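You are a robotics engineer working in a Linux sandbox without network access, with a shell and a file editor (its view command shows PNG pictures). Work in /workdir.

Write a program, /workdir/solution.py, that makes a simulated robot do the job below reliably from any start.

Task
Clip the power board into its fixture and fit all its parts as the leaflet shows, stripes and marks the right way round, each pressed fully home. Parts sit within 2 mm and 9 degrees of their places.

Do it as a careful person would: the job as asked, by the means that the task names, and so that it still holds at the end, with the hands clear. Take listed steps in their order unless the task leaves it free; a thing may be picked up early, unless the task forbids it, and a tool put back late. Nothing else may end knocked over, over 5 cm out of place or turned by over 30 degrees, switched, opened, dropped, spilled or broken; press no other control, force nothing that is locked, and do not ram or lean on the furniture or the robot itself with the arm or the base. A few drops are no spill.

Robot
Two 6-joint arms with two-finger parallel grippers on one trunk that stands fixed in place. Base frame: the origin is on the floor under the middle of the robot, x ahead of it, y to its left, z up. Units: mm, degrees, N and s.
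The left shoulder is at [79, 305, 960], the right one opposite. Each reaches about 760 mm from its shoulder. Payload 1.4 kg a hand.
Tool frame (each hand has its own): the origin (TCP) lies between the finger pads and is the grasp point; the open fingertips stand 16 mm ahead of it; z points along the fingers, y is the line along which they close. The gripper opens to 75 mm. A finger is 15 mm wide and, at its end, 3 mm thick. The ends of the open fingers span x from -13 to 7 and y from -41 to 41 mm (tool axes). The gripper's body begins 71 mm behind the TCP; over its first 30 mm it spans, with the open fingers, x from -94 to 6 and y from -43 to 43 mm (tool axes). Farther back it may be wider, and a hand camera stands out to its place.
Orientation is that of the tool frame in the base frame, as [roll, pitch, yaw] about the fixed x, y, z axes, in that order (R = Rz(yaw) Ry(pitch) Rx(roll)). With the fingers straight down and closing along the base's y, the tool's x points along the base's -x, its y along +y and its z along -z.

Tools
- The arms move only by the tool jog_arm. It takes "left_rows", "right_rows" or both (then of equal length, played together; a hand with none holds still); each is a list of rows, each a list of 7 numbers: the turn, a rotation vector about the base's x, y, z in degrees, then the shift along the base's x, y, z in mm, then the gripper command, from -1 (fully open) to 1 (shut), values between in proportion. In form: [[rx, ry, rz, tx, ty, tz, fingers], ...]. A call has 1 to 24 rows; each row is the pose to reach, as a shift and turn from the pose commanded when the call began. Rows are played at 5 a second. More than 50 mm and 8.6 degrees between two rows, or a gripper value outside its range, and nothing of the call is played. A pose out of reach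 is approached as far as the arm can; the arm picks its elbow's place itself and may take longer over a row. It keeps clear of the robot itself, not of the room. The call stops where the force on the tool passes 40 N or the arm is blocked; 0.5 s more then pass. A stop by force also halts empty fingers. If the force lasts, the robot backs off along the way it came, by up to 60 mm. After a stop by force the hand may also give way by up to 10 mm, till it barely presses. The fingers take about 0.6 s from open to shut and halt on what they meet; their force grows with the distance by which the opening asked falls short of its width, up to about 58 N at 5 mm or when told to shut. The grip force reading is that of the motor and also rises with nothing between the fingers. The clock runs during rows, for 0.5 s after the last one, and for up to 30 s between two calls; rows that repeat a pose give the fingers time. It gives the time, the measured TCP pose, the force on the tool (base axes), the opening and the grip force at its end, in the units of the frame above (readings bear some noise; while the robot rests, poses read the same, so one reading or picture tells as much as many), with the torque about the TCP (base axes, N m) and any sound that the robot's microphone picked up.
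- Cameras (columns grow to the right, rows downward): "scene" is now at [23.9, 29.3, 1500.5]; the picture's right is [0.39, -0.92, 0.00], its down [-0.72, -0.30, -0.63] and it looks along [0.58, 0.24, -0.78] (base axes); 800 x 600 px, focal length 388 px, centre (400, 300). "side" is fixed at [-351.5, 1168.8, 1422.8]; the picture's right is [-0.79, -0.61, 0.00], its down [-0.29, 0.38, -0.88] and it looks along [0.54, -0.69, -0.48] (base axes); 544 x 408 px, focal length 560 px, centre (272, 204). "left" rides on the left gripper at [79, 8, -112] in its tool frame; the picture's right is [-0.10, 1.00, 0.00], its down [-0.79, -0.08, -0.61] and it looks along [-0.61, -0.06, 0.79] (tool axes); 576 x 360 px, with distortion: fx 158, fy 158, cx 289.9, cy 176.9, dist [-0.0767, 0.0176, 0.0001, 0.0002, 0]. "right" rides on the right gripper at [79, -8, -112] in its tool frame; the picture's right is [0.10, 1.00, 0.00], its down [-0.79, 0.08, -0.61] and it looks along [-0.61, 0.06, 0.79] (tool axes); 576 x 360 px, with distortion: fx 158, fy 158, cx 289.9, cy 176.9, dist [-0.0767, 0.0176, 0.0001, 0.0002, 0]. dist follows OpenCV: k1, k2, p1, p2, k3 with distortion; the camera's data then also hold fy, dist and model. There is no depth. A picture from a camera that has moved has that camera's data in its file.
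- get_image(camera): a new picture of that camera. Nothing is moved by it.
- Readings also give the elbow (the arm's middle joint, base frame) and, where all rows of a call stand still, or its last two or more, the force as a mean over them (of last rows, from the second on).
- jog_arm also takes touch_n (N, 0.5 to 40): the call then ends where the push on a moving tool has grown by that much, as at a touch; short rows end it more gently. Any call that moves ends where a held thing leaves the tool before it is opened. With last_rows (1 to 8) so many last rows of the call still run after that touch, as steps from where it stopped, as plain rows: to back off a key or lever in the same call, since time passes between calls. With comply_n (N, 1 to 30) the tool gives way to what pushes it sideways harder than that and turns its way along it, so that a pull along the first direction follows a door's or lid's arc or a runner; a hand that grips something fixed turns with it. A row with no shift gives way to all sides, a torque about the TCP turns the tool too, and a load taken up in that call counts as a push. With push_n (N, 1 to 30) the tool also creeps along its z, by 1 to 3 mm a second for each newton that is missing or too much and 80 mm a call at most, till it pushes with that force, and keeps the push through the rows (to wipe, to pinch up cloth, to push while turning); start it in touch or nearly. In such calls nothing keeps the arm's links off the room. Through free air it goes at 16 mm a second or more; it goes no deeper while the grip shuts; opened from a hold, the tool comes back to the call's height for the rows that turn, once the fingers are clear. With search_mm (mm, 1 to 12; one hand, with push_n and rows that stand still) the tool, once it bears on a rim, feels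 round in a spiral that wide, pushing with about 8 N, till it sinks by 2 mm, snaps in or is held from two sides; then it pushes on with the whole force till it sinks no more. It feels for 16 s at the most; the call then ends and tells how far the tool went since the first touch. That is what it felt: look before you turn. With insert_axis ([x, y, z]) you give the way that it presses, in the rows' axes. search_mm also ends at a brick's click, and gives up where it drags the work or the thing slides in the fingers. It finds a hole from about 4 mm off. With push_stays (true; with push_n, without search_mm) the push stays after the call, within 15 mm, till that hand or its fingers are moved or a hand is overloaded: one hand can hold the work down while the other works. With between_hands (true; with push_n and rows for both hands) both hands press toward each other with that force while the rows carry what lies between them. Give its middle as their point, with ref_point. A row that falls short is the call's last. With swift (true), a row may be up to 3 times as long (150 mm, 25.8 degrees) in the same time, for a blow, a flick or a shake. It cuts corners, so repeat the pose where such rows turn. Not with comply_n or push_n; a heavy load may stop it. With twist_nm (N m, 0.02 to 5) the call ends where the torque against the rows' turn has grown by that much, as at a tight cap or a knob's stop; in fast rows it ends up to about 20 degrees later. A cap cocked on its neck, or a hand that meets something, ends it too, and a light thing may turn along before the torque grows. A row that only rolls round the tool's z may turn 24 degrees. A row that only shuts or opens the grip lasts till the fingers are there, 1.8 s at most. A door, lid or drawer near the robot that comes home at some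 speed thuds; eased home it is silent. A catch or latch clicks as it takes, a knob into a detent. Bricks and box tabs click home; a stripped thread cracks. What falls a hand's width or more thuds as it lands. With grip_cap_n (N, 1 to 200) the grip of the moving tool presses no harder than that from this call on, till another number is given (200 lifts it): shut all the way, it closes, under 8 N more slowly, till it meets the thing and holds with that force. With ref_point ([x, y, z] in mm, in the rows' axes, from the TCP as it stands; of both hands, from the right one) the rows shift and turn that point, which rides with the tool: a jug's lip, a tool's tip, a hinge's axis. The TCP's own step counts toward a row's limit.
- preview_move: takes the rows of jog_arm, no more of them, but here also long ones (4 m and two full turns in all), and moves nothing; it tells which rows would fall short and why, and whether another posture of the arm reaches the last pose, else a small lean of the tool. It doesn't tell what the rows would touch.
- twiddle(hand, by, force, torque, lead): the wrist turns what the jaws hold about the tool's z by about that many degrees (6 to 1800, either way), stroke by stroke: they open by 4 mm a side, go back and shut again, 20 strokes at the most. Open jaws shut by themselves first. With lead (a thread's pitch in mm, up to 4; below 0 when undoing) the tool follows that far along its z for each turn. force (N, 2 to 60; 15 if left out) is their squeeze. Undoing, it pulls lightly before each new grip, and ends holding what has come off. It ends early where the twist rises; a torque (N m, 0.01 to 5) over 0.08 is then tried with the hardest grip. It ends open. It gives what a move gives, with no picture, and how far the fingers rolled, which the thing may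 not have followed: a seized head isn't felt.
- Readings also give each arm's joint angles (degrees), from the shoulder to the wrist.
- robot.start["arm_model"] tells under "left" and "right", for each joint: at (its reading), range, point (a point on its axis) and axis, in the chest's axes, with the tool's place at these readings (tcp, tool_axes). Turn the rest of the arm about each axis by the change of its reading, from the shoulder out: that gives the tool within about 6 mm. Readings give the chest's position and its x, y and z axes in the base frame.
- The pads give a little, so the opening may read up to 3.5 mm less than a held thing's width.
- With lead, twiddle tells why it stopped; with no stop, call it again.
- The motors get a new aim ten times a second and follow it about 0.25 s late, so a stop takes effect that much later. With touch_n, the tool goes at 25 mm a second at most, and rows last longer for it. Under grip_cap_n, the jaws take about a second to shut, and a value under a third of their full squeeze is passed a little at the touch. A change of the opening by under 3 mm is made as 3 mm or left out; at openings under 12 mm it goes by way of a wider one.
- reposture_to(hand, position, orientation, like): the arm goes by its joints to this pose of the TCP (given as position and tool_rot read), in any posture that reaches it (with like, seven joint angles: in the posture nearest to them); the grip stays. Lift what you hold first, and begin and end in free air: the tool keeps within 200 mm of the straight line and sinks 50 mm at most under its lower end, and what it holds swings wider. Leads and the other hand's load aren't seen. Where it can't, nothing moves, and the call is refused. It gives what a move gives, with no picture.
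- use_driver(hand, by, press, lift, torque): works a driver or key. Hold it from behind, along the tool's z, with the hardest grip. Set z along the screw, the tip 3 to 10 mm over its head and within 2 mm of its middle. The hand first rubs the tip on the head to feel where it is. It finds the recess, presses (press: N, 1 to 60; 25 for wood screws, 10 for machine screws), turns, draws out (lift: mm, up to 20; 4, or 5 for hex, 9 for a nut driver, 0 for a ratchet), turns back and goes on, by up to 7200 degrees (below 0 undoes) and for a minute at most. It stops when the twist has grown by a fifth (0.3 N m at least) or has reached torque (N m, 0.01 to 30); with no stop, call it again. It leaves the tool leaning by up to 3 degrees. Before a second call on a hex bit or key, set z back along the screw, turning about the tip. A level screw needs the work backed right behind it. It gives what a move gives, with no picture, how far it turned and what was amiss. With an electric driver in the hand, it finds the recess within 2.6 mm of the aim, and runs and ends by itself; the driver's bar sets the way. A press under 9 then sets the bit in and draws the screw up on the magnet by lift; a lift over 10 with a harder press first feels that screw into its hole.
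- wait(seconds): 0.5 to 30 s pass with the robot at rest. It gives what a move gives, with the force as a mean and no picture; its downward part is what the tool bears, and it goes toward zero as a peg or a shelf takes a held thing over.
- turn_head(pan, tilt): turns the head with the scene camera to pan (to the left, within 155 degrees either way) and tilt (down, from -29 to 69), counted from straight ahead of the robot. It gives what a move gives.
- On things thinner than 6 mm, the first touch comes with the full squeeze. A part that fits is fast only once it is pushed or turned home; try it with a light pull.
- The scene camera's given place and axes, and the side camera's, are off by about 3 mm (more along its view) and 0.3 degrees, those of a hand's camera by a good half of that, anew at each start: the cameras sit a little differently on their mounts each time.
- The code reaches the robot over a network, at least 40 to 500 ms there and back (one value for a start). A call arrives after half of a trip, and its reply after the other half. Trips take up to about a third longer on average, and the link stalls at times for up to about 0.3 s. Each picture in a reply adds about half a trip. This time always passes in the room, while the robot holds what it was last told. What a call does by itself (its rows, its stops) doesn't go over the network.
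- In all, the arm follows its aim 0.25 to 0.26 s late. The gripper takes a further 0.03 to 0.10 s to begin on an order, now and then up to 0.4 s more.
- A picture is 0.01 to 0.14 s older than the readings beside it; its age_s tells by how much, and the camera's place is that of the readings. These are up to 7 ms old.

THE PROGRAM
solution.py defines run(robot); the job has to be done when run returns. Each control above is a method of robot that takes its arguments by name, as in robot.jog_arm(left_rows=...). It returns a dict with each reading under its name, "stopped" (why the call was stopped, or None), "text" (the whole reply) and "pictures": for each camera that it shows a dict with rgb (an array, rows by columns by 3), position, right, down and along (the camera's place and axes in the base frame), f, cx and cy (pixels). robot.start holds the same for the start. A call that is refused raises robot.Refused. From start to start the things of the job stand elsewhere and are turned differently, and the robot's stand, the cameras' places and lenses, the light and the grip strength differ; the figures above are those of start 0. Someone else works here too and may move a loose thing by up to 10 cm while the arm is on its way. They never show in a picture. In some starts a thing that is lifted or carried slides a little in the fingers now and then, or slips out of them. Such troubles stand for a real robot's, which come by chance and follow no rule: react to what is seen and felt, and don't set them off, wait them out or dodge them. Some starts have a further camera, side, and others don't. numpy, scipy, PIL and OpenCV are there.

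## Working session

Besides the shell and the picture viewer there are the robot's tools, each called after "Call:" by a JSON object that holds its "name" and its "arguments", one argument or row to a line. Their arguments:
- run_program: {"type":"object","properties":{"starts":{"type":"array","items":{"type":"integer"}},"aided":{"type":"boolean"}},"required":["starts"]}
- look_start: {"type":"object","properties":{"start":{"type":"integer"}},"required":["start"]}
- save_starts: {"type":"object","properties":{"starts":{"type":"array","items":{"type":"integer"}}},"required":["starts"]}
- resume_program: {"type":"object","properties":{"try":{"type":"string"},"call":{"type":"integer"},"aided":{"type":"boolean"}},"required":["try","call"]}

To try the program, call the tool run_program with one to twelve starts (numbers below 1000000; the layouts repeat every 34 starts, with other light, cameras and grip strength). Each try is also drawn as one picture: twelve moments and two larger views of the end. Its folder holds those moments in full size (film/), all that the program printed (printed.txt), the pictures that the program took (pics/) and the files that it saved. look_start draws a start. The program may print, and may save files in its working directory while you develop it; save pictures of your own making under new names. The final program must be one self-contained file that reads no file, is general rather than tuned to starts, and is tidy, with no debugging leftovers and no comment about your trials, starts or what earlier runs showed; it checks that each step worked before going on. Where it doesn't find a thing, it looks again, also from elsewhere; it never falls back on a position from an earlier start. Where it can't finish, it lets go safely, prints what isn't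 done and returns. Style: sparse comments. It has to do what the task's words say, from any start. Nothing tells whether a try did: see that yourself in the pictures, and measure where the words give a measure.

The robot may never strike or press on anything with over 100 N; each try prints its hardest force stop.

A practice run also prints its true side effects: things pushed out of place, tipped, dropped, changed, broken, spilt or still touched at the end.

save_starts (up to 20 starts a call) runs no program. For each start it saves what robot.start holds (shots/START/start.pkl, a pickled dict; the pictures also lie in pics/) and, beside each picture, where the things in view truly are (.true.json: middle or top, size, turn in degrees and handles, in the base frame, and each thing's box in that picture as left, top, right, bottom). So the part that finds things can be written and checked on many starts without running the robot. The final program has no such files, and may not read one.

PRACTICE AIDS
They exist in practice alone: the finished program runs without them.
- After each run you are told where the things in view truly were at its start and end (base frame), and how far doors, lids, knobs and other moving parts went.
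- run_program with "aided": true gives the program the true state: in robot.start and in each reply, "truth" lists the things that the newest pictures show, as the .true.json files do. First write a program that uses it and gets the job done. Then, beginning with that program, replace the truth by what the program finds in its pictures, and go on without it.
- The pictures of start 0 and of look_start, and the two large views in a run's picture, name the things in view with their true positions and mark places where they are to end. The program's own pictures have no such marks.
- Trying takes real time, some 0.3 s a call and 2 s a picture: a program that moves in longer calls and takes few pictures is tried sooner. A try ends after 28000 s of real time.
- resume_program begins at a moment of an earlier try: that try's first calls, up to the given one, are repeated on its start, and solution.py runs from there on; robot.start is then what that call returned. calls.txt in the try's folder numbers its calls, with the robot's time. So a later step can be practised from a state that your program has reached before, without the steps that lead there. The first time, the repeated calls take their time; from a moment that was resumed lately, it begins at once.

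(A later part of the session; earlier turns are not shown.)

```bash
cd /workdir && cat src/f_cell.py src/h_plan.py
```

```text
# ---------------------------------------------------------------- the bench: looking and moving about

SURE = 60
WINDOWS = np.array([0.0, 1.0, 0.0])


class View:
    """A picture from a hand's camera, good until something moves."""

    def __init__(self, bench, arm):
        self.bench, self.arm, self.shot = bench, arm, bench.rig.picture(arm.hand)

    def picture(self, thing=None):
        return Picture(self.shot.lens, self.shot.rgb, self.arm.tool @ self.arm.seat, self.bench.in_the_way(thing, self.arm))

    def expect(self, thing, T):
        """How the errors shift a thing against the camera, and how unsure that makes its place in the picture."""
        arm, belief = self.arm, self.bench.belief
        camera = adjoint(inv(arm.seat)) @ arm.effect() + belief.effect(arm, np.eye(6), 18)
        H = thing.effect() - adjoint(inv(T) @ arm.tool @ arm.seat) @ camera
        middle = thing.model.middle
        sight = apply(inv(T) @ arm.tool @ arm.seat, (0, 0, 0)) - middle
        size = thing.model.box.half.max()
        noise = spread(0.15, 0.08 + 8 / size, pose(None, middle))
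        noise[:3, :3] += np.outer(sight, sight) * (thing.kind.vague / size) ** 2
        return H, H @ belief.cov @ H.T + noise

    def measure(self, thing, start=None):
        picture, T, model = self.picture(thing), thing.world, thing.model
        cov, size = self.expect(thing, T)[1], model.box.half.max()
        points, root = np.r_[[model.middle], model.box.corners], np.linalg.cholesky(cov)
        moves = np.array([picture.project(apply(T @ twist(d), points)) - picture.project(apply(T, points)) for d in root.T])
        doubt, starts = np.median(np.sqrt((moves ** 2).sum((0, 2)))), [start]
        scales = [s for s in (4, 2.5, 1.5, 0.8) if s < doubt and s < 0.12 * size] + [0, 0]
        if start is None and doubt > 0.8 + 1.2 * scales[0]:
            sight = thing.middle - self.arm.eye
            search = Search(picture, thing.middle, norm(model.box.half), min(2.5 * doubt * norm(sight) / picture.lens.f, 60), sight)
            for _, found in search.best(model, [T @ pose(rz(a)) for a in ((-0.1, 0, 0.1) if size > 90 else (0,))], 1):
                J, off = moves[:, 0], picture.project(apply(found, model.middle)) - picture.project(thing.middle)
                starts += [found if size > 90 else T @ twist(root @ J @ np.linalg.solve(J.T @ J + 0.1 * np.eye(2), off))] * int(norm(off) > 1.5)
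        return max((fit(picture, model, T, cov, scales, start) for start in starts), key=lambda found: found.gain)

    def accept(self, thing, found):
        H, cov = self.expect(thing, thing.world)
        self.bench.belief.update(H, cov, found.cov, untwist(inv(thing.world) @ found.T))
        thing.eyes.append(apply(inv(thing.world), self.arm.eye))

    def weigh(self, part):
        """Counts the picture for and against the other ways in which a part may be turned."""
        picture, T, loose = self.picture(part), part.world, spread(1, 4, pose(None, part.model.middle))
        cov, ways = self.expect(part, T)[1] + loose, [(np.eye(4), 0.0)] + part.rivals
        starts, fits = [self.measure(part).T], [Estimate(T, cov, gain=-np.inf)] * len(ways)
        for start in starts:
            anew = [fit(picture, part.model, T @ F, carried(cov, inv(F)), (0.7, 0, 0), start @ F) for F, _ in ways]
            fits = [max(pair, key=lambda found: found.gain) for pair in zip(fits, anew)]
            best = int(np.argmax([found.gain for found in fits]))
            if best and len(starts) < 2:
                starts.append(fits[best].T @ inv(ways[best][0]))
        scores = np.array([score + found.gain - (0 if part.holder else 30 * part.kind.oddity(found.T)) for (_, score), found in zip(ways, fits)])
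        best = int(np.argmax(scores))
        self.bench.weighed(part, ways, fits)
        if fits[best].match < 0.4:
            return
        F = ways[best][0]
        part.rivals = [(inv(F) @ way, score - scores[best]) for k, ((way, _), score) in enumerate(zip(ways, scores))
                       if k != best and score > scores[best] - SURE]
        if best:
            part.put(part.T @ F, carried(self.bench.belief.of(part) + loose, inv(F)), part.holder)

    def observe(self, thing, least=0.5):
        found = self.measure(thing)
        seen = found.match + min(found.presence, 0.8) / 2 > least + 0.3 and found.presence > 0.2 and found.gain > 600 * (least - 0.55)
        if seen:
            self.accept(thing, found)
        self.bench.note(self, thing, found)
        return seen

    def take_bearings(self):
        """Corrects the arm by the board, if enough of that is in sight."""
        board = self.bench.board
        P = apply(inv(self.arm.tool @ self.arm.seat) @ board.T, [(x, y, 0) for x in (-70, 0, 70) for y in (-45, 0, 45)])
        inside = (np.abs(P[:, :2]) < P[:, 2:] * (1.7, 1.1)).all(1)
        return inside.sum() > 4 and unit(self.arm.eye - board.middle)[2] > 0.35 and self.observe(board, 0.55)

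    def in_hand(self, part, T, free=1.0):
        """How a part seems to sit in the camera's own hand, starting from T."""
        found = fit(self.picture(part), part.model, self.arm.tool @ T, free ** 2 * part.doubt((2.5, 0.3, 2.5), (0.5, 6, 0.5)))
        self.bench.note(self, part, found)
        return replace(found, T=inv(self.arm.tool) @ found.T)


def hidden(model, T, cameras, blockers):
    """The share of a thing that is out of each camera's sight."""
    spots = apply(T, model.middle + CORNERS * model.box.half * 0.6)
    lines = spots[:, None] + (cameras[:, None, None] - spots[:, None]) * np.geomspace(0.05, 0.9, 12)[:, None]
    blocked = clearance(pose(None, lines.reshape(-1, 3)), np.array([(0, 0, 0, 1.5)]), blockers, 1.0) < 0
    return blocked.reshape(lines.shape[:3]).any(2).mean(1)


def parking(hand):
    s = SIDE[hand]
    return inverse(hand, pose(aim(75 * s, 10), (150, 610 * s, 1000)))


class Bench:
    """The arms among the things on the table."""

    def __init__(self, robot):
        self.rig = Rig(robot)
        self.arms, self.belief = self.rig.arms, self.rig.belief
        self.fixture, self.board, self.clips, self.mounted = None, None, {}, False
        self.parts, self.furniture, self.leaflet, self.props, self.unknown, self.duds = [], [], [], [], [], []

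    def note(self, view, thing, found):
        pass

    def weighed(self, part, ways, fits):
        pass

    def held(self, arm):
        return next((thing for thing in [self.board] + self.parts if thing and thing.holder is arm), None)

    def loose(self, *skip):
        return [(thing.model, thing.world) for thing in [self.board] + self.parts if thing and thing not in skip]

    def clip_poses(self):
        return [(CLIP, self.fixture.T @ wing(pivot, turn)) for pivot, turn in self.clips.items()]

    def hands(self, *skip):
        return [(gripper(arm.hand, round(arm.gap)), arm.tool) for arm in self.arms.values() if arm not in skip]

    def in_the_way(self, thing, arm):
        """What may hide a thing from an arm's camera."""
        hands = self.hands(arm) + [(gripper(arm.hand, round(arm.gap), False), arm.tool)]
        if thing is self.fixture:
            return hands + self.loose()
        return hands + self.loose(thing, self.board) + (self.clip_poses() if thing is self.board else [])

    def obstacles(self, *skip):
        bolted = [(FIXTURE, self.fixture.T)] + self.clip_poses() if self.fixture else []
        return [(PLINTH, np.eye(4))] + self.furniture + self.leaflet + self.props + self.unknown + bolted + self.loose(*skip)

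    def room(self, arm, poses, alone=False):
        """Clearance of a hand and its load at some poses; alone, the other arm doesn't count."""
        load, balls, other = self.held(arm), bulk(arm.hand, round(max(arm.gap, arm.opening))), self.arms[OTHER[arm.hand]]
        if load:
            balls = np.r_[balls, rim(load.model, load.T)]
        obstacles = self.obstacles(load) + ([] if alone else self.hands(arm))
        room = np.minimum(clearance(poses, balls, obstacles, 40.0), height(poses, balls))
        q = arm.joints(poses)
        return np.min([room, berth(arm.hand, q) + 22] + ([] if alone else [apart(arm.hand, q, other.q)]), 0)

    def route(self, arm, goal):
        """Rows that lead to some joint angles over everything, slower where there is little room."""
        start, end, best = arm.tool, arm.poses(goal), None

        def via(T, h, way):
            home = unit((150, 250 * SIDE[arm.hand], 0) - T[:3, 3] * (1, 1, 0))
            return shifted(T, h * (UP, UP + home, 0.3 * UP - T[:3, 2])[way])

        for rise, fall, way in ((0, 0, 0), (40, 0, 0), (0, 40, 0), (40, 40, 0), (0, 70, 2), (70, 70, 2), (90, 90, 0), (70, 70, 1),
                                (150, 150, 0), (130, 130, 1), (130, 130, 2)):
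            stops = [via(T, h, way) for T, h in ((start, rise), (end, fall)) if h]
            stops = [arm.q, *map(arm.joints, stops), goal]
            stops = np.clip(stops, *LIMITS.T)
            path = np.concatenate([stops[:1]] + [np.linspace(a, b, int(deg(np.abs(b - a).max()) / 2) + 5)[1:] for a, b in zip(stops, stops[1:])])
            poses = arm.poses(path)
            room, P = self.room(arm, poses), poses[:, :3, 3]
            need = np.minimum(np.minimum(room[0] + 0.3 * norm(P - P[0], axis=1), room[-1] + 0.3 * norm(P - P[-1], axis=1)) - 2, 25)
            if best is None or (room - need).min() > best[0]:
                best = (room - need).min(), path, poses, room
            if best[0] >= 0:
                break
        if best[0] < -3:
            return None
        _, path, poses, room = best
        pace = np.clip(1.2 * room[1:], 10, 42)
        rows = np.r_[0, np.cumsum(np.maximum(norm(np.diff(poses[:, :3, 3], axis=0), axis=1), 6 * angle(poses[1:], poses[:-1])) / pace + 1e-6)]
        at = np.linspace(0, rows[-1], math.ceil(rows[-1]) + 1)[1:]
        return np.stack([np.interp(at, rows, q) for q in path.T], 1)

    def travel(self, arm, goal, opening=None):
        """Takes a hand to a pose, or to joint angles; the other arm makes way if it has to."""
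        goal, other = goal if goal.ndim == 1 else arm.joints(goal), self.arms[OTHER[arm.hand]]
        arm.opening = arm.opening if opening is None else opening
        for last in (False, True):
            if arm.adrift and self.room(arm, arm.tool[None])[0] > 8:
                arm.reset()
            path = self.route(arm, goal)
            if path is not None and arm.follow([*path, goal]):
                if arm.adrift or norm(arm.tip - apply(arm.poses(goal), TIP)) > 9:
                    arm.reset()
                    return arm.settle(arm.poses(goal), 3)
                moved = np.abs(path[-1] - path[max(len(path) - 3, 0)]) > rad(1)
                arm.droop = np.clip(arm.droop + 0.15 * moved * (goal + BACKLASH * arm.lag - arm.q), -0.008, 0.008)
                return
            if last or self.held(other) or np.abs(goal - parking(arm.hand)).max() < 0.01:
                break
            self.park(other)
        raise Trouble(f"the {arm.hand} arm has no clear way")

    def park(self, arm):
        if np.abs(arm.q - parking(arm.hand)).max() > 0.1:
            self.travel(arm, parking(arm.hand))

    def make_way(self, arm, place):
        """Parks the other arm if it is near a place."""
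        other = self.arms[OTHER[arm.hand]]
        if norm((np.r_[limbs(other.hand, other.q), [other.tip]] - place)[:, :2], axis=1).min() < 190:
            self.park(other)

    def viewpoints(self, arm, place, distances, yaws, leans, rolls=(0,), offs=(12,), asides=(0,)):
        """Reachable tool poses from which the camera sees a place, clear of its own fingers."""
        radial = deg(math.atan2(place[1] - 300 * SIDE[arm.hand], place[0] - 60))
        distance, yaw, lean, roll, off, aside = (g.ravel() for g in np.meshgrid(distances, np.add(yaws, radial), leans, rolls, offs, asides))
        R, sight = aim(yaw, lean, roll), distance[:, None] * (ry(rad(-off)) @ rx(rad(aside)) @ UP)
        poses = pose(R, place - (R @ (mount(arm.hand)[:3, 3] + sight)[..., None])[..., 0])
        return poses[(slack(arm.hand, arm.joints(poses)) > 6) & (height(poses, bulk(arm.hand, 75)) > 25)]

    def vantages(self, arm, thing):
        """Poses for a good look at a thing that adds to the last one, the best first."""
        place, T, size = thing.middle, thing.world, max(norm(thing.model.box.half) / 50, 1)
        poses = self.viewpoints(arm, place, np.array((120, 160, 210, 270)) * size ** 0.5, range(-90, 91, 30), range(-10, 56, 13),
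                                offs=(0, 17), asides=(-30, 0, 30))
        cameras = apply(poses, arm.seat[:3, 3])
        far = norm(place - cameras, axis=1)
        sight = (place - cameras) / far[:, None]
        cost = far / 110 / size + 0.3 * np.abs(arm.joints(poses) - arm.q).max(1) + np.maximum(sight[:, 2] + 0.5, 0) * 3
        cost += 0.6 * np.maximum(sight @ T[:3, 2] + 0.4, 0) + sum(2 * (sight @ unit(place - apply(T, eye))) ** 2 for eye in thing.eyes[-1:])
        cost += 0.8 * sight[:, 2] + 2.5 * np.maximum(sight @ WINDOWS - 0.3, 0)
        uv = self.rig.lenses[arm.hand].project(apply(inv(poses @ arm.seat), apply(T, thing.model.box.corners)))
        cost += np.maximum(np.abs(uv - self.rig.lenses[arm.hand].centre) - (230, 155), 0).max((1, 2)) / 20
        cost += 3 * hidden(thing.model, T, cameras, self.loose(thing, self.board) + self.unknown + self.leaflet)
        return poses[np.argsort(cost)]

    def face(self, arm, thing, shun=()):
        """Takes a hand's camera to a good look at a thing, keeping off some shapes; tells whether there is one."""
        poses, busy = self.vantages(arm, thing)[:200], self.held(self.arms[OTHER[arm.hand]]) is not None
        room = np.minimum(self.room(arm, poses, not busy), clearance(poses, bulk(arm.hand, round(arm.gap)), shun)) if len(poses) else []
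        for last in (busy, True):
            for T in poses[np.greater(room, 24)][:8]:
                if self.route(arm, arm.joints(T)) is not None:
                    self.travel(arm, T)
                    return True
            if last:
                return False
            self.park(self.arms[OTHER[arm.hand]])

    def seat_camera(self, arm):
        """Finds how the camera sits, and how sharp it is, from its view of the open fingers."""
        view, cov = View(self, arm), self.belief.of(arm)[18:, 18:]
        shot, model = view.shot, fingers(round(arm.gap))
        picture = Picture(shot.lens, shot.rgb, arm.seat, [(Model([Solid("black", (-100, 30), 80, (-90, -38))]), np.eye(4))])
        J = -adjoint(arm.seat)
        cov = J @ cov @ J.T + spread(0.1, 0.03)
        found = fit(picture, model, np.eye(4), cov, (2, 1, 0, 0))
        if found.match > 0.6:
            self.belief.update(self.belief.effect(arm, J, 18), cov, found.cov, untwist(found.T))
            self.focus(Picture(shot.lens, shot.rgb, picture.camera, picture.others), model, found.T)
        return found.match > 0.6

    @staticmethod
    def focus(picture, model, T):
        def match(softness):
            picture.lens.softness = softness
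            return fit(picture, model, T, spread(0.2, 0.05), (0,)).match
        picture.lens.softness = max((0.45, 0.6, 0.75, 0.9, 1.1, 1.35), key=match)

    def calibrate(self, arm):
        """Learns an arm's errors by looking at the fixture from several sides."""
        place = self.fixture.T[:3, 3]
        poses = self.viewpoints(arm, place, (240, 330), range(-75, 76, 25), (-10, 10, 30, 50), (-20, 0, 20))
        joints = arm.joints(poses[(poses[:, 2, 3] > TABLE + 120) & (self.room(arm, poses, True) > 25)])
        picks = [int(np.argmin(norm(joints - joints.mean(0), axis=1)))]
        while len(picks) < min(7, len(joints)):
            picks.append(int(np.argmax(norm(joints[:, None] - joints[picks], axis=2).min(1))))
        seated, seen, first = False, 0, picks[0]
        while picks:
            pick = first if first in picks else min(picks, key=lambda k: np.abs(joints[k] - arm.q).max())
            picks.remove(pick)
            self.travel(arm, joints[pick], 75)
            seated = seated or self.seat_camera(arm)
            seen += View(self, arm).observe(self.fixture, 0.45)
            if seen < 3:
                self.belief.blur(arm, spread(2.0, 0.2))
        if seen < 4:
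            raise Trouble(f"the {arm.hand} camera can't make out the fixture")


# ---------------------------------------------------------------- choosing grasps

HANDING = 1.0
TURNS = Rotation.random(1500, random_state=0).as_matrix()


def back(T, distance):
    return T @ pose(None, (0, 0, -distance))


class Planner(Scout):
    def other(self, arm):
        return self.arms[OTHER[arm.hand]]

    def reach(self, arm, part, G, places, spare, leeway=0):
        """What it costs to have each grasp on a part at the best of some places, and which place that is."""
        cost, where = np.full(len(G), np.inf), np.zeros(len(G), int)
        down = np.einsum("pk,gkc->pgc", places[:, 2, :3], G.T[:, :3, 1:3])
        p, g = np.nonzero((np.abs(down[..., 0]) < 0.45) & (down[..., 1] < -0.3))
        p, g = np.array([p, g])[:, draw(G.cost[g], 20000)]
        W = places[p] @ G.T[g]
        free = np.minimum(slack(arm.hand, arm.joints(W)), slack(arm.hand, arm.joints(shifted(W, 25 * UP))) + 2) - leeway
        own = np.where(free > 1, 2.5 / np.maximum(free, 1), np.inf) + 3 * down[p, g, 0] ** 2
        for width in np.unique(G.width):
            balls = bulk(arm.hand, width + spare, leeway)
            which = np.flatnonzero(G.width[g] == width)
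            own[which] += 0.3 * tight(height(W[which], balls), 0.3)
            order = which[draw(own[which] + G.cost[g[which]], len(which))]
            own[order[800:]], which = np.inf, order[:800][np.isfinite(own[order[:800]])]
            own[which] += tight(clearance(W[which], balls, self.obstacles(part), 8.0), 0.7)
        order = np.argsort(-own)
        cost[g[order]], where[g[order]] = own[order], p[order]
        return cost, where

    def fitting(self, arm, part, goal, G, leeway=0):
        if part.name == "fuse":
            G = replace(G, cost=np.where(G.width > 20, G.cost, np.inf))
        cost, where = self.reach(arm, part, G, goal @ part.kind.alike, 6, leeway)
        return np.where(np.isfinite(G.cost), cost, np.inf), where

    def onward(self, arm, part, goal, G, depth):
        """The grasps that lead to a goal with no more than so many hand-overs, with the cost of the rest."""
        direct = G.plus(self.fitting(arm, part, goal, G, 4)[0])
        if not depth or not len(G):
            return direct
        takers = self.onward(self.arms[OTHER[arm.hand]], part, goal, grasps(part.kind), depth - 1).sample(110)
        some = G.sample(110)
        handed = some.plus(HANDING + (together(arm.hand, some, takers) + takers.cost).min(1, initial=np.inf))
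        return Grasps.join([direct, handed]).plus(0)

    def picks(self, arm, part):
        G = grasps(part.kind)
        return G.plus(self.reach(arm, part, G, part.T[None], 13)[0])

    def rough_picks(self, arm, part):
        """Grasps that need not be square to a part: the fingers turn it as they shut."""
        sets = []
        for turn in (0,) if part is self.board else (-28, -14, 0, 14, 28):
            twisted = turned(part.T, rz(rad(turn)), part.middle)
            for G in (grasps(part.kind), grasps(part.kind, True)):
                G = G.plus(self.reach(arm, part, G, twisted[None], 13 + abs(turn) // 3)[0] + abs(turn) / 20)[:40]
                G.T = inv(part.T) @ twisted @ G.T
                sets.append(G[[clearance(T[None], bulk(arm.hand, min(width + 15 + abs(turn) // 3, 75)), [(part.model, np.eye(4))])[0] > 2.5
                               for T, width in zip(G.T, G.width)]])
        return Grasps.join(sets).plus(0)

    def first_grasp(self, part, goal):
        """The cost, the hand and the grasp with which a part is best taken up on its way to a goal."""
        picks, best = {arm: self.picks(arm, part) for arm in self.arms.values()}, (np.inf, None, None)
        for depth, enough in enumerate((2.0, 3.5, 0) if part is not self.board else (0,)):
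            for arm, G in picks.items():
                G = self.onward(arm, part, goal, G, depth)
                if len(G) and G.cost[0] < best[0]:
                    best = G.cost[0], arm, G[:1]
            if best[0] < enough:
                break
        return best

    def best_place(self, part, goal, places):
        """From which of some places a part is best taken to its goal, and at what cost."""
        best = np.inf, places[0]
        for depth, enough in enumerate((2.5, 0) if part is not self.board else (0,)):
            for arm in self.arms.values():
                G = self.onward(arm, part, goal, grasps(part.kind), depth).sample(400)
                cost, where = self.reach(arm, part, G, places, 13, 3)
                if (cost + G.cost).min(initial=np.inf) < best[0]:
                    best = (cost + G.cost).min(), places[where[np.argmin(cost + G.cost)]]
            if best[0] < enough:
                break
        return best

    def takings(self, part, goal):
        """The grasps with which the other hand may take a part over."""
        giver, taker, G = part.holder, self.other(part.holder), grasps(part.kind)
        direct = self.onward(taker, part, goal, G, 0).sample(1500)
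        direct = direct.plus(HANDING + together(giver.hand, part.grasp, direct)[0])
        if direct.cost.min(initial=np.inf) < 4:
            return direct.sample(12)
        some = G.sample(2000)
        some = self.onward(taker, part, goal, some.plus(HANDING + together(giver.hand, part.grasp, some)[0]), 1)
        return Grasps.join([direct, some]).sample(12)

    def showings(self, part):
        """Poses of the other hand, in a held part's frame, from which it sees what the holder's own camera can't."""
        arm, helper, n = part.holder, self.other(part.holder), 1500
        R, middle = TURNS[CHANCE.permutation(len(TURNS))[:n]], part.model.middle
        sight = (R @ ry(rad(CHANCE.uniform(-28, -8, n))) @ rx(rad(CHANCE.uniform(-20, 20, n))))[:, :, 2]
        far = CHANCE.uniform(95, 150, n)
        cameras = middle - far[:, None] * sight
        T, holder = pose(R, cameras) @ inv(helper.seat), [(gripper(arm.hand, part.width), inv(part.T))]
        own = unit(middle - apply(inv(part.T), arm.seat[:3, 3]))
        cost = far / 80 + 3 * hidden(part.model, np.eye(4), cameras, holder) + 3 * (sight @ own) ** 2 - np.abs(sight @ part.T[1, :3])
        cost += sum(1.5 * np.maximum(sight @ unit(middle - eye), 0) ** 4 for eye in part.eyes[-3:])
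        cost += np.maximum(sight[:, 2] + 0.55, 0) * (2.5 if part.doubtful or part.kind.axis == 2 else 0.8)
        cost += np.where(clearance(T, bulk(helper.hand, round(helper.gap)), holder + [(part.model, np.eye(4))]) > 22, 0, np.inf)
        return Grasps(T, np.full(n, round(helper.gap)), np.zeros(n)).plus(cost)[:60]

    def meetings(self, part, options, distance):
        """Poses of the holder, each with an option that the other hand can get to from some distance back; the best first."""
        giver, taker = part.holder, self.other(part.holder)
        spots = np.array(list(itertools.product((300, 370, 440), (-110, 0, 110), (TABLE + 90, TABLE + 140))))
        places = pose(TURNS, spots[:, None]).reshape(-1, 4, 4) @ pose(None, -part.model.middle)
        places = places[slack(giver.hand, giver.joints(places @ inv(part.T))) > 10]
        places, options = places[CHANCE.integers(len(places), size=40000)], options[CHANCE.integers(len(options), size=40000)]
        A, B = places @ inv(part.T), places @ options.T
        qa, qb = giver.joints(A), taker.joints(B)
        free = np.minimum(slack(giver.hand, qa), slack(taker.hand, qb))
        over = np.abs(apply(inv(self.fixture.T), places[:, :3, 3])[:, :2]) < (130, 95)
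        cost = options.cost + 12 / np.maximum(free, 1e-3) + 0.7 * (A[:, 2, 2] + (B @ taker.seat)[:, 2, 2]) + places[:, 2, 3] / 250
        cost += 0.3 * over.all(1) + 0.15 * np.abs(qa - giver.q).max(1)
        best = np.argsort(cost)[:min(300, (free > 8).sum())]
        A, B, options = A[best], B[best], options[best]
        ok = apart(giver.hand, qa[best], qb[best]) > 20
        for arm, T, gap in ((giver, A, part.width), (taker, B, min(options.width.max(initial=0) + 16, 75))):
            for poses in (T, back(T, distance)):
                balls = bulk(arm.hand, gap)
                ok &= (slack(arm.hand, arm.joints(poses)) > 5) & (height(poses, balls) > 28)
                ok &= clearance(poses, balls, self.obstacles(part)) > 26
        return [(A[k], options[[k]]) for k in np.flatnonzero(ok)[:10]]
```

```bash
cd /workdir && cat exp.py lg.py sm.py
```

```text
import sys; sys.path.insert(0,'/workdir')
from lib import *
import resource,pickle,time,os,json,traceback
from dev import fixture_from,things
np.set_printoptions(precision=1,suppress=True,linewidth=200)
NAME={'signal header':'header','cartridge fuse':'fuse','ring choke':'choke','board relay':'relay','finned regulator':'regulator'}
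def tw(T): return untwist(T)*[1,1,1,57.3,57.3,57.3]
def show(c,size=200,gam=.7):
    ims=[c.seen,np.where(c.free[...,None],c.drawn,0)]
    k=size/max(c.seen.shape[:2]); ims=[(255*(i.clip(0,255)/255)**gam).astype(np.uint8) for i in ims]
    return np.hstack([cv2.resize(i[::-1,::-1,::-1],None,fx=k,fy=k,interpolation=cv2.INTER_CUBIC) for i in ims])
class Counted:
    "counts the calls, and keeps what stopped them"
    def __init__(s,r,n=0): s.true=[];s.r=r;s.n=n;s.start=r.start;s.Refused=r.Refused;s.log=print
    def __getattr__(s,k):
        def f(**kw):
            s.n+=1;r=getattr(s.r,k)(**kw)
            extra=[l[:150] for l in r['text'].split('\n') if l.startswith('stopped') or 'out of reach' in l or 'sound' in l or 'heard' in l]
            if extra: s.log('  !!',extra)
            if k=='get_image' and 'truth' in r: s.true=things(r['truth'])
            return r
        return f
def kindof(n): return Kind(OPEN_FIXTURE) if n=='fixture' else BOARD if n=='board' else KINDS[n]
class Dev(Job):
    n=0;cheat=True
    def log(s,*a):
        with open('log.txt','a') as f: print(f"{s.rig.reply['t']:.0f}",*[round(float(x),2) if isinstance(x,(float,np.floating)) else x for x in a],file=f)
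    def keep(s,view,thing,**kw):
        s.n+=1;p=view.picture(thing)
        if not hasattr(view,'file'): view.file=f'shot{s.n:03d}.png';cv2.imwrite(view.file,p.rgb[...,::-1])
        lab=lambda t:(t.name,t.world)
        pickle.dump(dict(name=thing and thing.name,hand=view.arm.hand,file=view.file,f=p.lens.f,centre=p.lens.centre,dist=p.lens.dist,soft=p.lens.softness,camera=p.camera,T=thing and thing.world,
            tools=[(a.hand,a.gap,a.tool) for a in s.arms.values()],held=getattr(thing,'holder',None) and thing.holder.hand,others=[lab(t) for t in s.parts if t is not thing],**kw),open(f'fit{s.n:03d}.pkl','wb'))
    def offtruth(s,thing,view=None):
        if not hasattr(s,'piv'): s.piv={t['name']:t for n in (startno()%34,) for c in ('scene','side','left','right') if os.path.exists(f:=f'/workdir/shots/{n}/pics/000_{c}.true.json') for t in json.load(open(f))['things'] if 'pivot' in t} if startno()<34 else {}
        true=getattr(view,'true',s.rig.robot.true);s.piv.update({t['name']:t for t in true if 'pivot' in t})
        mine=[t for t in true if NAME.get(t['name'],t['name'])==thing.name]
        if len({n.split()[1] for n in s.piv})<2 or not mine: return ''
        T=shifted(fixture_from(s.piv.values())[0],-.9*UP)@inv(s.fixture.T)@thing.world;c=apply(T,thing.model.box.centre);t=min(mine,key=lambda t:norm(c-t['centre']))
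        d=c-t['centre'];return f"|T {d[0]:.0f} {d[1]:.0f} {d[2]:.0f} y{(deg(heading(T))-t['yaw']+180)%360-180:.0f} t{deg(math.acos(T[2,2].clip(-1,1)))-t['tilt']:.0f}"
    def note(s,view,thing,found):
        s.keep(view,thing,match=found.match,off=s.offtruth(thing,view))
        s.log('  see',s.n,view.arm.hand[0],thing.name[:9],round(found.match,2),int(found.gain),round(found.presence,2),*([tw(inv(view.before)@thing.world).round().astype(int)] if thing.name not in('board','fixture') and getattr(view,'whose',0) is thing else []),s.offtruth(thing,view))
        if found.last: cv2.imwrite(f'fit{s.n:03d}.jpg',show(found.last))
    def weighed(s,part,ways,fits):
        o=sorted(range(len(fits)),key=lambda k:-ways[k][1]-fits[k].gain)
        s.log('  weigh',len(ways),[(k,int(ways[k][1]),int(fits[k].gain)) for k in o[:4]])
    def identified(s,place,found,likely):
        s.keep(View.last,None,place=place,true=View.last.true,k=0);s.log('ident',s.n,place[:2],*[f"{n[:8]} {f[0][0]:.0f} m{f[0][1].match:.2f} p{f[0][1].presence:.2f} |" for n,f in found.items()])
        for n,f in sorted(found.items(),key=lambda e:e[1][0][0]):
            if f[0][1].last: cv2.imwrite(f'fit{s.n:03d}.jpg',show(f[0][1].last))
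    def furnished(s,f): s.log(' furn',[(int(e.gain),round(float(e.match),2)) for e in f])
    def charted(s,view,odd):
        s.n+=1;p=view.source;cv2.imwrite(f'scene{s.n:03d}.png',p.rgb[...,::-1]);pickle.dump((dict(f=p.lens.f,cx=p.lens.centre[0]+.5,cy=p.lens.centre[1]+.5),p.camera,{h:a.q for h,a in s.arms.items()}),open(f'scene{s.n:03d}.pkl','wb'))
        cv2.imwrite(f'odd{s.n:03d}.jpg',np.vstack([view.picture.rgb[...,::-1].astype(np.uint8),cv2.cvtColor(np.clip(odd*8,0,255).astype(np.uint8),cv2.COLOR_GRAY2BGR)]))
    def dabbed(s,part,k,spot,landed,turn): s.log('  dab',k,spot,landed,turn)
    def pressed(s,arm,push): s.log('  press',push,arm.force,*[tw(inv(s.board.T)@p.world)[:3] for p in s.parts if p.holder])
    def planned(s,part,a,b,G): s.log('plan',part.name,a,getattr(b,'hand',b),G and (G.width[0],tw(G.T[0])))
    def troubled(s,t): s.log('TROUBLE',t)
    def truth(s,cam='scene'): return things(s.rig.robot.get_image(camera=cam)['truth'])
    def mark(s,what):
        s.log('==',what,'call',s.rig.robot.n,'cpu',int(time.process_time()),'MB',resource.getrusage(0).ru_maxrss//1024);dump(s,f'state{s.rig.robot.n}.pkl')
    def seize(s,arm,part):
        w=part.world;r=super().seize(arm,part);s.log('  seize',arm.hand,r,arm.gap,part.width,tw(inv(w)@part.world));return r
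    def gauge(s,p): w=p.T;super().gauge(p);s.log('  gauged',tw(inv(p.T)),'moved',tw(inv(w)@p.T))
    def pulled(s,x): s.log('  pull',x,[a.force for a in s.arms.values() if s.held(a)]);return x
    def turned_round(s,a,b): s.way=int(a),int(b)
    def sits(s,part,slot,arm):
        r=super().sits(part,slot,arm);s.log('  sits',r,tw(inv(s.board.T@slot.seat)@part.T),s.way);return r
    def slid(s,x): s.log('  shift',x);return x
    def belongs(s,*a): r=super().belongs(*a);r and s.log('  belongs');return r
    def read_clip(s,arm,p): super().read_clip(arm,p);s.log('  clip',p,arm.hand,s.clips[p])
_obs=View.observe
def observe(s,thing,least=.5): s.before=thing.world;s.whose=thing;return _obs(s,thing,least)
View.observe=observe
def allthings(b): return [t for t in b.belief.spans if isinstance(t,Thing)]
def dump(b,name):
    r,lenses,rep,fu=b.rig.robot,b.rig.lenses,b.rig.reply,(b.furniture,b.leaflet)
    for t in allthings(b): t.kind=t.model=None
    b.rig.robot=b.rig.reply=None;b.furniture,b.leaflet=[[(m.solids,T) for m,T in x] for x in fu];b.calls=r.n
    b.rig.lenses={k:(dict(f=l.f,cx=l.centre[0]+.5,cy=l.centre[1]+.5,dist=l.dist),l.height,l.width,l.softness) for k,l in lenses.items()}
    c=b.__class__;b.__class__=Dev;pickle.dump(b,open(name,'wb'));b.__class__=c;b.rig.robot,b.rig.lenses,b.rig.reply,(b.furniture,b.leaflet)=r,lenses,rep,fu;rekind(b)
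def rekind(b):
    for t in allthings(b):
        t.kind=kindof(t.name);t.model=t.kind.model
        if t.slot: t.slot=SLOTS[SLOTS.index(t.slot)]
def load(robot,name,cls=None):
    b=pickle.load(open('/workdir/runs/'+name+'.pkl','rb'));b.__class__=cls or b.__class__;b.rig.robot=Counted(robot,b.calls);b.rig.robot.log=b.log;b.rig.reply=robot.start;b.n=0
    if not hasattr(b,'leaflet'): b.leaflet,b.props,b.duds=b.hiders[:1],[],[];[setattr(t,'slides',0) for t in allthings(b)]
    for k,(d,h,w,soft) in b.rig.lenses.items(): b.rig.lenses[k]=Lens(dict(d,rgb=np.zeros((h,w,3))));b.rig.lenses[k].softness=soft
    b.furniture,b.leaflet=[[(Model(s),T) for s,T in x] for x in (b.furniture,b.leaflet)];rekind(b);return b
def txt(b): return [l for l in b.rig.reply['text'].split('\n') if (l.split(':')[0] not in b.rig.reply or l.startswith('stopped')) and 'joints allow' not in l and 'stops so far' not in l]+[b.rig.reply['stopped']]
_init=View.__init__
def init(s,*a): _init(s,*a);View.last=s;s.true=s.bench.rig.robot.true
View.__init__=init
def begin(robot,cls=Dev):
    r=Counted(robot);b=cls(r);r.log=b.log;return b
def startno(): return int(os.getcwd().split('start')[-1].split('_')[0])

def go(robot,state=None,upto=99,cls=Dev,skip=()):
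    b=load(robot,state,cls) if state else begin(robot,cls)
    first=getattr(b,'stage',0);bad=0
    for k,(name,step) in enumerate(list(b.steps())[:upto]):
        if k>=first and k not in skip:
            b.stage=k;b.mishap=b.mishap and Trouble('x');b.mark(f'{k} {name}')
            try:
                if m:=b.attempt(step): raise m
            except Exception as e:
                b.log('FAILED',e if isinstance(e,Trouble) else traceback.format_exc()[-900:]);print('failed',name);bad+=1
                b.mishap=Trouble('x')
                if k<3 or bad>2: return b
    b.stage=k+1;b.mark('end')
    return b
import sys,glob,re
run=sorted(glob.glob(f'runs/{sys.argv[1]}*'))[0] if not glob.glob(f'runs/{sys.argv[1]}') else f'runs/{sys.argv[1]}';a,b=map(float,sys.argv[2:4]);drop=sys.argv[4] if len(sys.argv)>4 else 'board 0|fixture 0|furn'
dabs=[]
for l in open(run+'/log.txt'):
    m=re.match(r'(\d+) ',l)
    if m: t=int(m[1])
    if not a<=t<=b or re.search(drop,l): continue
    l=re.sub(r'\s+',' ',l).replace('[ ','[').replace('np.int64','').replace('array','').replace('. ',' ').replace('.]',']').replace('-0 ','0 ').replace(', ',',').replace(' 0.',' .').replace('-0.','-.')
    if ' dab ' in l: dabs.append(l);continue
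    if dabs: print(dabs[-1],'z:',' '.join(d.split(']')[1].split()[-1] for d in dabs[:-1]));dabs=[]
    print(l[:170])
import sys,glob,re
for run in sorted(glob.glob(f'runs/{sys.argv[1]}*')):
    print('#',run[5:],end='')
    txt=open(run+'/log.txt').read()
    for l in txt.split('\n'):
        if m:=re.match(r'(\d+) == (\w+) ?(.*?) call (\d+)',l): print(f' {m[2]}@{m[1]}',end='');last=l
        elif m:=re.match(r'\d+ TROUBLE (?:the )?(.*)',l): print(f' <{m[1]}>',end='')
        elif 'FAILED' in l: print(' FAILED',end='')
        elif '!!' in l: print(' !'+('arm' if 'other arm' in l else 'body' if 'body' in l else 'joint' if 'joint' in l else l.split('!!')[1][3:60]),end='')
    print(' |',last.split('call')[1]);
    for m in re.finditer(r'(File "[^\n]*\n[^\n]*\n(?:[ ~^]*\n)?\w*(Error|Refused)[^\n]*)',txt): print(m[1])
```

```bash
cd /workdir && grep -n "== " runs/040_start22/log.txt | cut -c1-100; python - <<'E'
import re
t=[int(l.split()[0]) for l in open('/workdir/runs/040_start22/log.txt') if '== 19' in l][0]
import os
os.system(f'python lg.py 040_start22 {t} {t+330}')
E
```

```text
1:0 == 0 find the things call 0 cpu 0 MB 131
29:119 == 1 empty the fixture call 45 cpu 49 MB 221
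94:416 == 2 lay the board in call 153 cpu 122 MB 266
113:465 == 3 shut a clip call 179 cpu 127 MB 266
118:480 == 4 shut a clip call 187 cpu 129 MB 266
123:496 == 5 shut a clip call 195 cpu 129 MB 266
128:512 == 6 shut a clip call 204 cpu 130 MB 266
133:538 == 7 look round call 216 cpu 131 MB 266
159:652 == 8 fit the header call 244 cpu 198 MB 266
255:870 == 9 fit the fuse call 345 cpu 213 MB 266
299:991 == 10 fit the choke call 407 cpu 221 MB 266
330:1059 == 11 fit the small capacitor call 442 cpu 226 MB 266
469:1415 == 12 fit the small capacitor call 617 cpu 274 MB 266
531:1575 == 13 fit the relay call 705 cpu 284 MB 266
578:1708 == 14 fit the relay call 773 cpu 294 MB 316
611:1790 == 15 fit the four-way terminal call 816 cpu 296 MB 316
663:1930 == 16 fit the three-way terminal call 896 cpu 306 MB 384
734:2090 == 17 fit the transformer call 972 cpu 326 MB 384
771:2207 == 18 fit the regulator call 1029 cpu 333 MB 384
1072:3006 == 19 fit the large capacitor call 1393 cpu 424 MB 384
1405:3873 == 20 fit the large capacitor call 1774 cpu 501 MB 384
1690:4538 == 21 take the hands clear call 2064 cpu 594 MB 384
1699:4597 == end call 2097 cpu 598 MB 384
3006 see 589 l regulator .84 181 .84 [1 0 -1 -1 -2 1] |T 2 -1 0 y0 t2 
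3006 sits True [0.9 .1 -.7 -1.2 -2.1 1.1] (171,-108) 
3006 == 19 fit the large capacitor call 1393 cpu 424 MB 384 
3011 weigh 3 [(0,0,135),(2,-47,132),(1,-55,100)] 
3011 see 590 l large cap .71 56 .65 [1 -3 -2 1 -1 8] |T -3 0 1 y1 t-4 
3011 plan large capacitor 1.86 left ((25),([8.5,0.9,8.8,3.7,-71 ,5.2])) 
3021 weigh 2 [(0,0,164),(1,-50,163)] 
3021 see 591 l large cap .86 166 .98 [-1 2 0 -2 0 -1] |T 0 1 0 y-2 t-4 
3023 see 592 l large cap .82 132 .98 [0 0 0 0 0 0] |T 0 1 0 y-3 t-4 
3026 seize left True 23.6 25 [0 .5 0 -.1 0 0 ] 
3044 weigh 24 [(0,0,172),(8,-50,182),(11,-50,180),(1,-51,177)] 
3044 see 595 r large cap .62 136 .81 [3 0 -1 -1 -5 -2] |T 3 1 -2 y-22 t1 
3044 weigh 7 [(0,0,26),(6,-41,26),(2,-49,24),(4,-51,14)] 
3044 see 596 l large cap .56 29 .76 [2 1 0 1 -1 0] |T 3 2 -1 y-21 t2 
3044 see 597 l large cap .52 18 .73 [2 1 0 1 -1 0] |T 3 2 -1 y-21 t2 
3062 weigh 3 [(0,0,185),(2,-41,156),(1,-50,76)] 
3062 see 600 r large cap .84 178 .5 [2 2 0 -1 0 2] |T 4 1 -1 y-11 t1 
3062 see 601 l large cap .86 128 .89 [0 0 1 0 0 0] |T 4 0 -1 y-11 t1 
3062 see 602 l large cap .92 140 .9 [0 0 1 0 0 0] |T 4 0 -1 y-11 t1 
3062 gauged [4.3 .7 8.8 4 -65.1 6 ] moved [5 .3 -.4 .5 -5.8 -1 ] 
3062 plan large capacitor inf 1.5 None 
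3078 see 604 l large cap .9 259 .92 |T 1 1 -1 y7 t2 
3078 see 605 l large cap .89 247 .92 |T 1 1 -1 y7 t2 
3078 shift .2 
3078 see 607 r large cap .6 38 .69 [-1 0 0 0 0 -1] |T 2 1 -1 y7 t2 
3081 see 609 r large cap .69 58 .72 [0 0 0 0 0 0] |T 2 1 -1 y8 t2 
3083 see 611 r large cap .72 70 .81 [0 0 0 0 0 0] |T 2 1 -1 y8 t1 
3087 seize right True 23.6 25 [0 -.1 -.4 0 .1 0 ] 
3109 see 614 l large cap .62 154 .83 [-1 0 0 -1 1 11] |T 2 -1 -1 y0 t1 
3109 see 615 r large cap .9 254 .84 [0 0 0 1 0 0] |T 2 -1 -1 y1 t0 
3109 see 616 r large cap .93 254 .83 [0 0 0 1 0 0] |T 2 -1 -1 y1 t0 
3120 see 619 l large cap .85 191 .91 [2 0 2 1 0 1] |T 3 -2 -1 y3 t1 
3120 see 620 r large cap .87 67 .87 [0 0 0 0 0 1] |T 3 -2 -1 y3 t1 
3120 see 621 r large cap .89 73 .9 [0 0 0 0 0 1] |T 3 -2 -1 y3 t1 
3120 gauged [-.7 -6.4 33.2 -100.1 101.8 39.8] moved [0 .8 1.1 0 .8 13.1] 
3120 plan large capacitor .15 inf None 
3130 see 623 r large cap .85 156 .86 |T 2 -1 -1 y2 t-1 
3130 see 624 r large cap .89 145 .86 |T 2 -1 -1 y2 t-1 
3130 shift 2.11 
3135 TROUBLE the right hand doesn't get to where it should 
3137 plan large capacitor .14 inf None 
3139 see 626 r large cap .83 140 .87 |T 2 0 -1 y3 t-1 
3139 see 627 r large cap .87 131 .88 |T 2 0 -1 y3 t-1 
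3139 shift 2.25 
3214 dab 23 [4.2 -1.3] [0.4 -1.3 3.5] 12.0  z: 4.4 3.2 3.3 3.6 4.4 4.4 4.1 4.2 4.5 5.5 5.6 4.5 3.8 4.5 4.3 4.2 4.4 4.3 4.1 4.1 4.1 4.3 4.8 3.8
3217 TROUBLE the large capacitor doesn't go in 
3226 weigh 12 [(10,-9,-57),(9,-15,-56),(11,-5,-71),(0,0,-85)] 
3226 see 631 r large cap .59 -49 .55 [0 0 0 0 0 0] |T -14 6 10 y-71 t-71 
3226 weigh 9 [(0,0,-60),(7,-3,-60),(8,-9,-57),(1,-17,-56)] 
3226 see 632 r large cap .59 -59 .54 [0 0 0 0 0 0] |T -14 6 10 y-71 t-71 
3231 weigh 6 [(0,0,-258),(4,-4,-273),(3,-30,-270),(5,-5,-336)] 
3231 see 633 r large cap .1 -266 .17 [0 0 0 0 0 0] |T -14 6 10 y-71 t-71 
3231 weigh 6 [(0,0,-244),(4,-4,-266),(3,-30,-267),(5,-5,-331)] 
3231 see 634 r large cap .11 -260 .17 [0 0 0 0 0 0] |T -14 6 10 y-71 t-71 
3231 ident 635 [469.1 -53.5] large ca 1017 m0.78 p0.91 | 
3231 weigh 24 [(0,0,158),(11,0,145),(2,0,145),(3,0,142)] 
3240 weigh 8 [(3,-24,294),(1,-13,45),(4,-12,38),(0,0,23)] 
3240 see 636 r large cap .91 299 .77 [-2 -1 0 -4 4 -10] |T 3 0 -1 y-5 t4 
3244 see 637 r large cap .76 168 .87 [3 0 0 -1 -6 2] |T 2 -1 -1 y1 t4 
3247 weigh 3 [(0,0,245),(1,-16,249),(2,-59,226)] 
3247 see 638 r large cap .76 250 .79 [-2 2 0 2 3 2] |T 2 0 -1 y5 t-2 
3255 weigh 2 [(0,0,206),(1,-12,206)] 
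3255 see 639 r large cap .85 204 .98 [1 -2 0 -3 -2 0] |T 1 0 -1 y1 t-2 
3263 weigh 2 [(0,0,242),(1,-12,244)] 
3263 see 640 r large cap .76 248 .8 [-2 2 0 3 3 1] |T 3 0 -1 y6 t-2 
3263 plan large capacitor 2.04 right ((25),([7.1,5.4,4.6,56 ,18.8,-133.3])) 
3271 weigh 2 [(0,0,41),(1,-10,23)] 
3271 see 641 r large cap .74 16 .55 [1 -1 1 -1 -1 -1] |T 2 1 -1 y4 t-2 
3273 see 642 r large cap .88 84 .59 [0 0 0 0 0 0] |T 1 1 -1 y3 t-2 
3276 seize right True 23.5 25 [0.7 -.9 0 .2 .1 0 ] 
3285 weigh 24 [(1,-28,160),(0,0,114),(2,-50,143),(3,-50,111)] 
3285 see 645 l large cap .85 167 .95 [-1 0 -3 -1 -1 -3] |T 4 -1 -1 y1 t-1 
3285 weigh 3 [(0,0,51),(1,-17,44),(2,-38,50)] 
3285 see 646 r large cap .78 37 .81 [1 0 0 0 0 0] |T 3 -2 0 y0 t-1 
3285 see 647 r large cap .79 35 .81 [1 0 0 0 0 0] |T 3 -2 0 y0 t-1 
3297 weigh 3 [(0,0,186),(2,-39,84),(1,-24,53)] 
3297 see 649 l large cap .75 194 .87 [0 0 0 1 1 0] |T 2 -2 -1 y1 t-1 
3297 see 650 r large cap .87 56 .67 [0 0 0 0 0 0] |T 2 -2 -1 y1 t-1 
3297 see 651 r large cap .88 59 .67 [0 0 0 0 0 0] |T 2 -2 -1 y1 t-1 
3297 gauged [6.6 .8 7.3 64.7 7 -157.6] moved [0.3 .7 -2.3 -.3 -1.1 27 ] 
3297 plan large capacitor inf 1.61 None 
3308 see 652 r large cap .88 77 .71 |T 2 -2 -1 y-1 t0 
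3308 see 653 r large cap .85 72 .72 |T 2 -2 -1 y-1 t0 
3308 shift .39 
3308 see 654 l large cap .92 192 .88 [0 0 0 0 0 0] |T 2 -2 -1 y-1 t0 
3310 see 655 l large cap .9 249 .9 [0 0 0 0 0 0] |T 2 -2 -2 y0 t1 
3312 see 656 l large cap .91 317 .9 [0 0 0 0 0 0] |T 2 -3 -2 y0 t0 
3317 seize left True 23.5 25 [-.2 .1 -.4 -.1 -.1 .1] 
3334 see 658 r large cap .45 -68 .43 [0 0 0 0 0 0] |T 3 0 -2 y-1 t1 
3334 see 659 r large cap .37 -118 .46 [0 0 0 0 0 0] |T 3 0 -2 y-1 t1 
3334 see 660 l large cap .62 65 .81 [0 45 -20 -16 -4 -18] |T 23 -24 -46 y-9 t14 
3334 see 661 l large cap .56 58 .78 [0 45 -20 -16 -4 -18] |T 23 -24 -46 y-9 t14 
```

```bash
cd /workdir && sed -n '/^class Kind/,$p' src/b_models.py
```

```text
class Kind:
    """A sort of part: its outline on the board, its grips, its flattest side, and the axis that it is round about."""
    model: Model
    outline: tuple = (0, 0)
    pinches: tuple = ()
    down: tuple = (0, 0, -1)
    axis: int = None
    marked: bool = True
    makeshift: tuple = ()
    vague: float = 0.4

    @cached_property
    def ends(self):
        box = self.model.box
        return Pinch(2 if self.axis is None else self.axis, *zip(box.centre - box.half, box.centre + box.half))

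    def spins(self, step):
        return [np.eye(4)] if self.axis is None else list(pose(about(self.axis, rad(np.arange(0, 360, step)))))

    @cached_property
    def alike(self):
        """Turns that change nothing."""
        return np.array([np.eye(4)] if self.marked else [pose(rz(a)) @ S for a in (0, math.pi) for S in self.spins(15)])

    @cached_property
    def flips(self):
        """Turns that leave the bulk as it is, but not the marks or the pins."""
        centre = pose(None, self.model.middle)
        halves = [np.eye(4)] + [pose(about(k, math.pi)) for k in (range(3) if self.axis is None else (0,))]
        turns = [centre @ H @ S @ inv(centre) for H in halves for S in self.spins(30)]
        return [T for T in turns if angle(T, self.alike).min() > 1]

    @cached_property
    def rests(self):
        """The ways in which the part can lie on a level, the likeliest first."""
        downs = []
        for down in [S[:3, :3] @ self.down for S in self.spins(45)] + [*np.eye(3), *-np.eye(3)] * (self.axis != 0):
            if all((self.alike[:, :3, :3] @ other @ down).max() < 0.9 for other in downs):
                downs.append(down)
        return [self.model.resting(down) for down in downs]

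    @cached_property
    def steady(self):
        """The rests on which it doesn't topple."""
        ways = rz(rad(np.arange(0, 360, 10)))[:, :, 0]
        feet = [P[P[:, 2] < 0.6] for P in (apply(T, self.model.hull) for T in self.rests)]
        return [T for T, P in zip(self.rests, feet) if ((P @ ways.T).max(0).min() > 1.5 if self.axis is None else abs(T[2, self.axis]) < 0.1)]

    def oddity(self, T):
        """From 0 for the likeliest way to lie to 1 for one that needs a prop."""
        tilts = [deg(math.acos(min(rest[2, :3] @ T[2, :3], 1))) for rest in self.steady]
        return min((min(tilts) / 16) ** 2 + 0.3 * (np.argmin(tilts) > 0), 1) if self.axis is None else 0


@dataclass
class Slot:
    kind: str
    place: tuple
    turn: int = 0

    @property
    def seat(self):
        return pose(rz(rad(self.turn)), (*self.place, 13.5 * (self.kind == "fuse")))

    @property
    def entry(self):
        """Where the hand lets go: the fuse is laid on its clips."""
        return shifted(self.seat, 6 * UP * (self.kind == "fuse"))

    def holes(self):
        legs = [s.centre for s in KINDS[self.kind].model.solids if s.centre[2] < -1]
        return [(rz(rad(self.turn)) @ c)[:2] + self.place for c in legs]


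KINDS = {
    "header": Kind(header(), (14, 25.6), (Pinch(1, 6, 12, (0, 15)),), (0.94, 0, -0.342), makeshift=(Pinch(0, (-6, 8), 4, (7, 14)),)),
    "fuse": Kind(fuse(), (0, 0), (Pinch(1, 12, 5.1, 1.5), Pinch(0, 19, 4.4, 4.4)), axis=0, marked=False, vague=1.2),
    "choke": Kind(choke(), (27.8, 19.6), (Pinch(1, 10, 7.5, (6, 26)), Pinch(0, 12.5, 7, (12, 18))), marked=False),
    "small capacitor": Kind(capacitor("purple", 8, 24.8, 7.5), (18, 18), (Pinch(1, 1.5, 8, (0, 25)),), (-1, 0, 0), 2),
    "relay": Kind(relay(), (31, 14.8), (Pinch(1, 14.5, 6.5, (0, 20.5)), Pinch(0, 14.5, 6.5, (0, 20.5)))),
    "four-way terminal": Kind(terminal("orange", 4), (41.8, 15.6), (Pinch(1, 20, 7, (0, 15)), Pinch(0, 20, 7, (0, 19))), (0, -1, 0)),
    "three-way terminal": Kind(terminal("green", 3), (32, 15.6), (Pinch(1, 15, 7, (0, 15)), Pinch(0, 15, 7, (0, 19))), (0, -1, 0)),
    "transformer": Kind(transformer(), (43.6, 36.8), (Pinch(1, 9.5, 16.5, (6, 29)), Pinch(0, 21, 7.5, (0, 32)))),
    "regulator": Kind(regulator(), (35.8, 26), (Pinch(0, 17, (-6.5, 11.5), (0, 39)), Pinch(1, 8, 11.5, (6, 26))), (0, -1, 0)),
    "large capacitor": Kind(capacitor("brown", 12.5, 40.5, 10), (26.8, 26.8), (Pinch(1, 1.5, 12.5, (0, 40.5)),), (-1, 0, 0), 2),
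}
SLOTS = [
    Slot("header", (82, -7)), Slot("fuse", tuple(HOLDER)),
    Slot("choke", (-66, -7)), Slot("small capacitor", (32, -7)), Slot("small capacitor", (57, -7), 180),
    Slot("relay", (-20, -46)), Slot("relay", (19, -46)),
    Slot("four-way terminal", (64, -46)), Slot("three-way terminal", (-64, -46)),
    Slot("transformer", (20, 35)),
    Slot("regulator", (70, 35)), Slot("large capacitor", (-32, 35)), Slot("large capacitor", (-68, 35)),
]
BOARD = Kind(board_model(), (0, 0), tuple(Pinch(axis, near(HOLDER[0], 22), near(HOLDER[1], 8), (0, 7)) for axis in (0, 1)))
LUMP = Kind(Model([post("black", 0, 0, 20, (0, 32))]))
PIVOTS = list(itertools.product((-109, 109), (-28, 28)))
FIXTURE, CLIP = fixture_model(), clip_model()
OPEN_FIXTURE = Model(FIXTURE.solids + [Solid("amber", near(x, s.half[1]), y + np.sign(y) * np.array(near(s.centre[0], s.half[0])),
                                             near(s.centre[2], s.half[2])) for x, y in PIVOTS for s in CLIP.solids[:2]], FIXTURE.marks)
LEAFLET = leaflet_model()
PLATES = (Model([Solid("pink", 100, 90, (0, 9)), Solid("pink", (-98, -60), (-61, -43), (9, 18))]), Model([Solid("pink", 120, 32, (0, 9))]))
REST = Model([Solid("white", 75, 45, (0, 3))] + [Solid("white", (s * 63, s * 75), 45, (0, 22)) for s in (-1, 1)])
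SEAT = pose(None, (0, 0, 0.9))
PLINTH = Model([Solid("black", (-75, 160), 414, (878, 895)), post("black", 0, 0, 110, (0, 880)), post("black", -46, 0, 45, (890, 1450))]
               + [post("black", 60, y, 55, (890, 1000)) for y in (-300, 300)])
```

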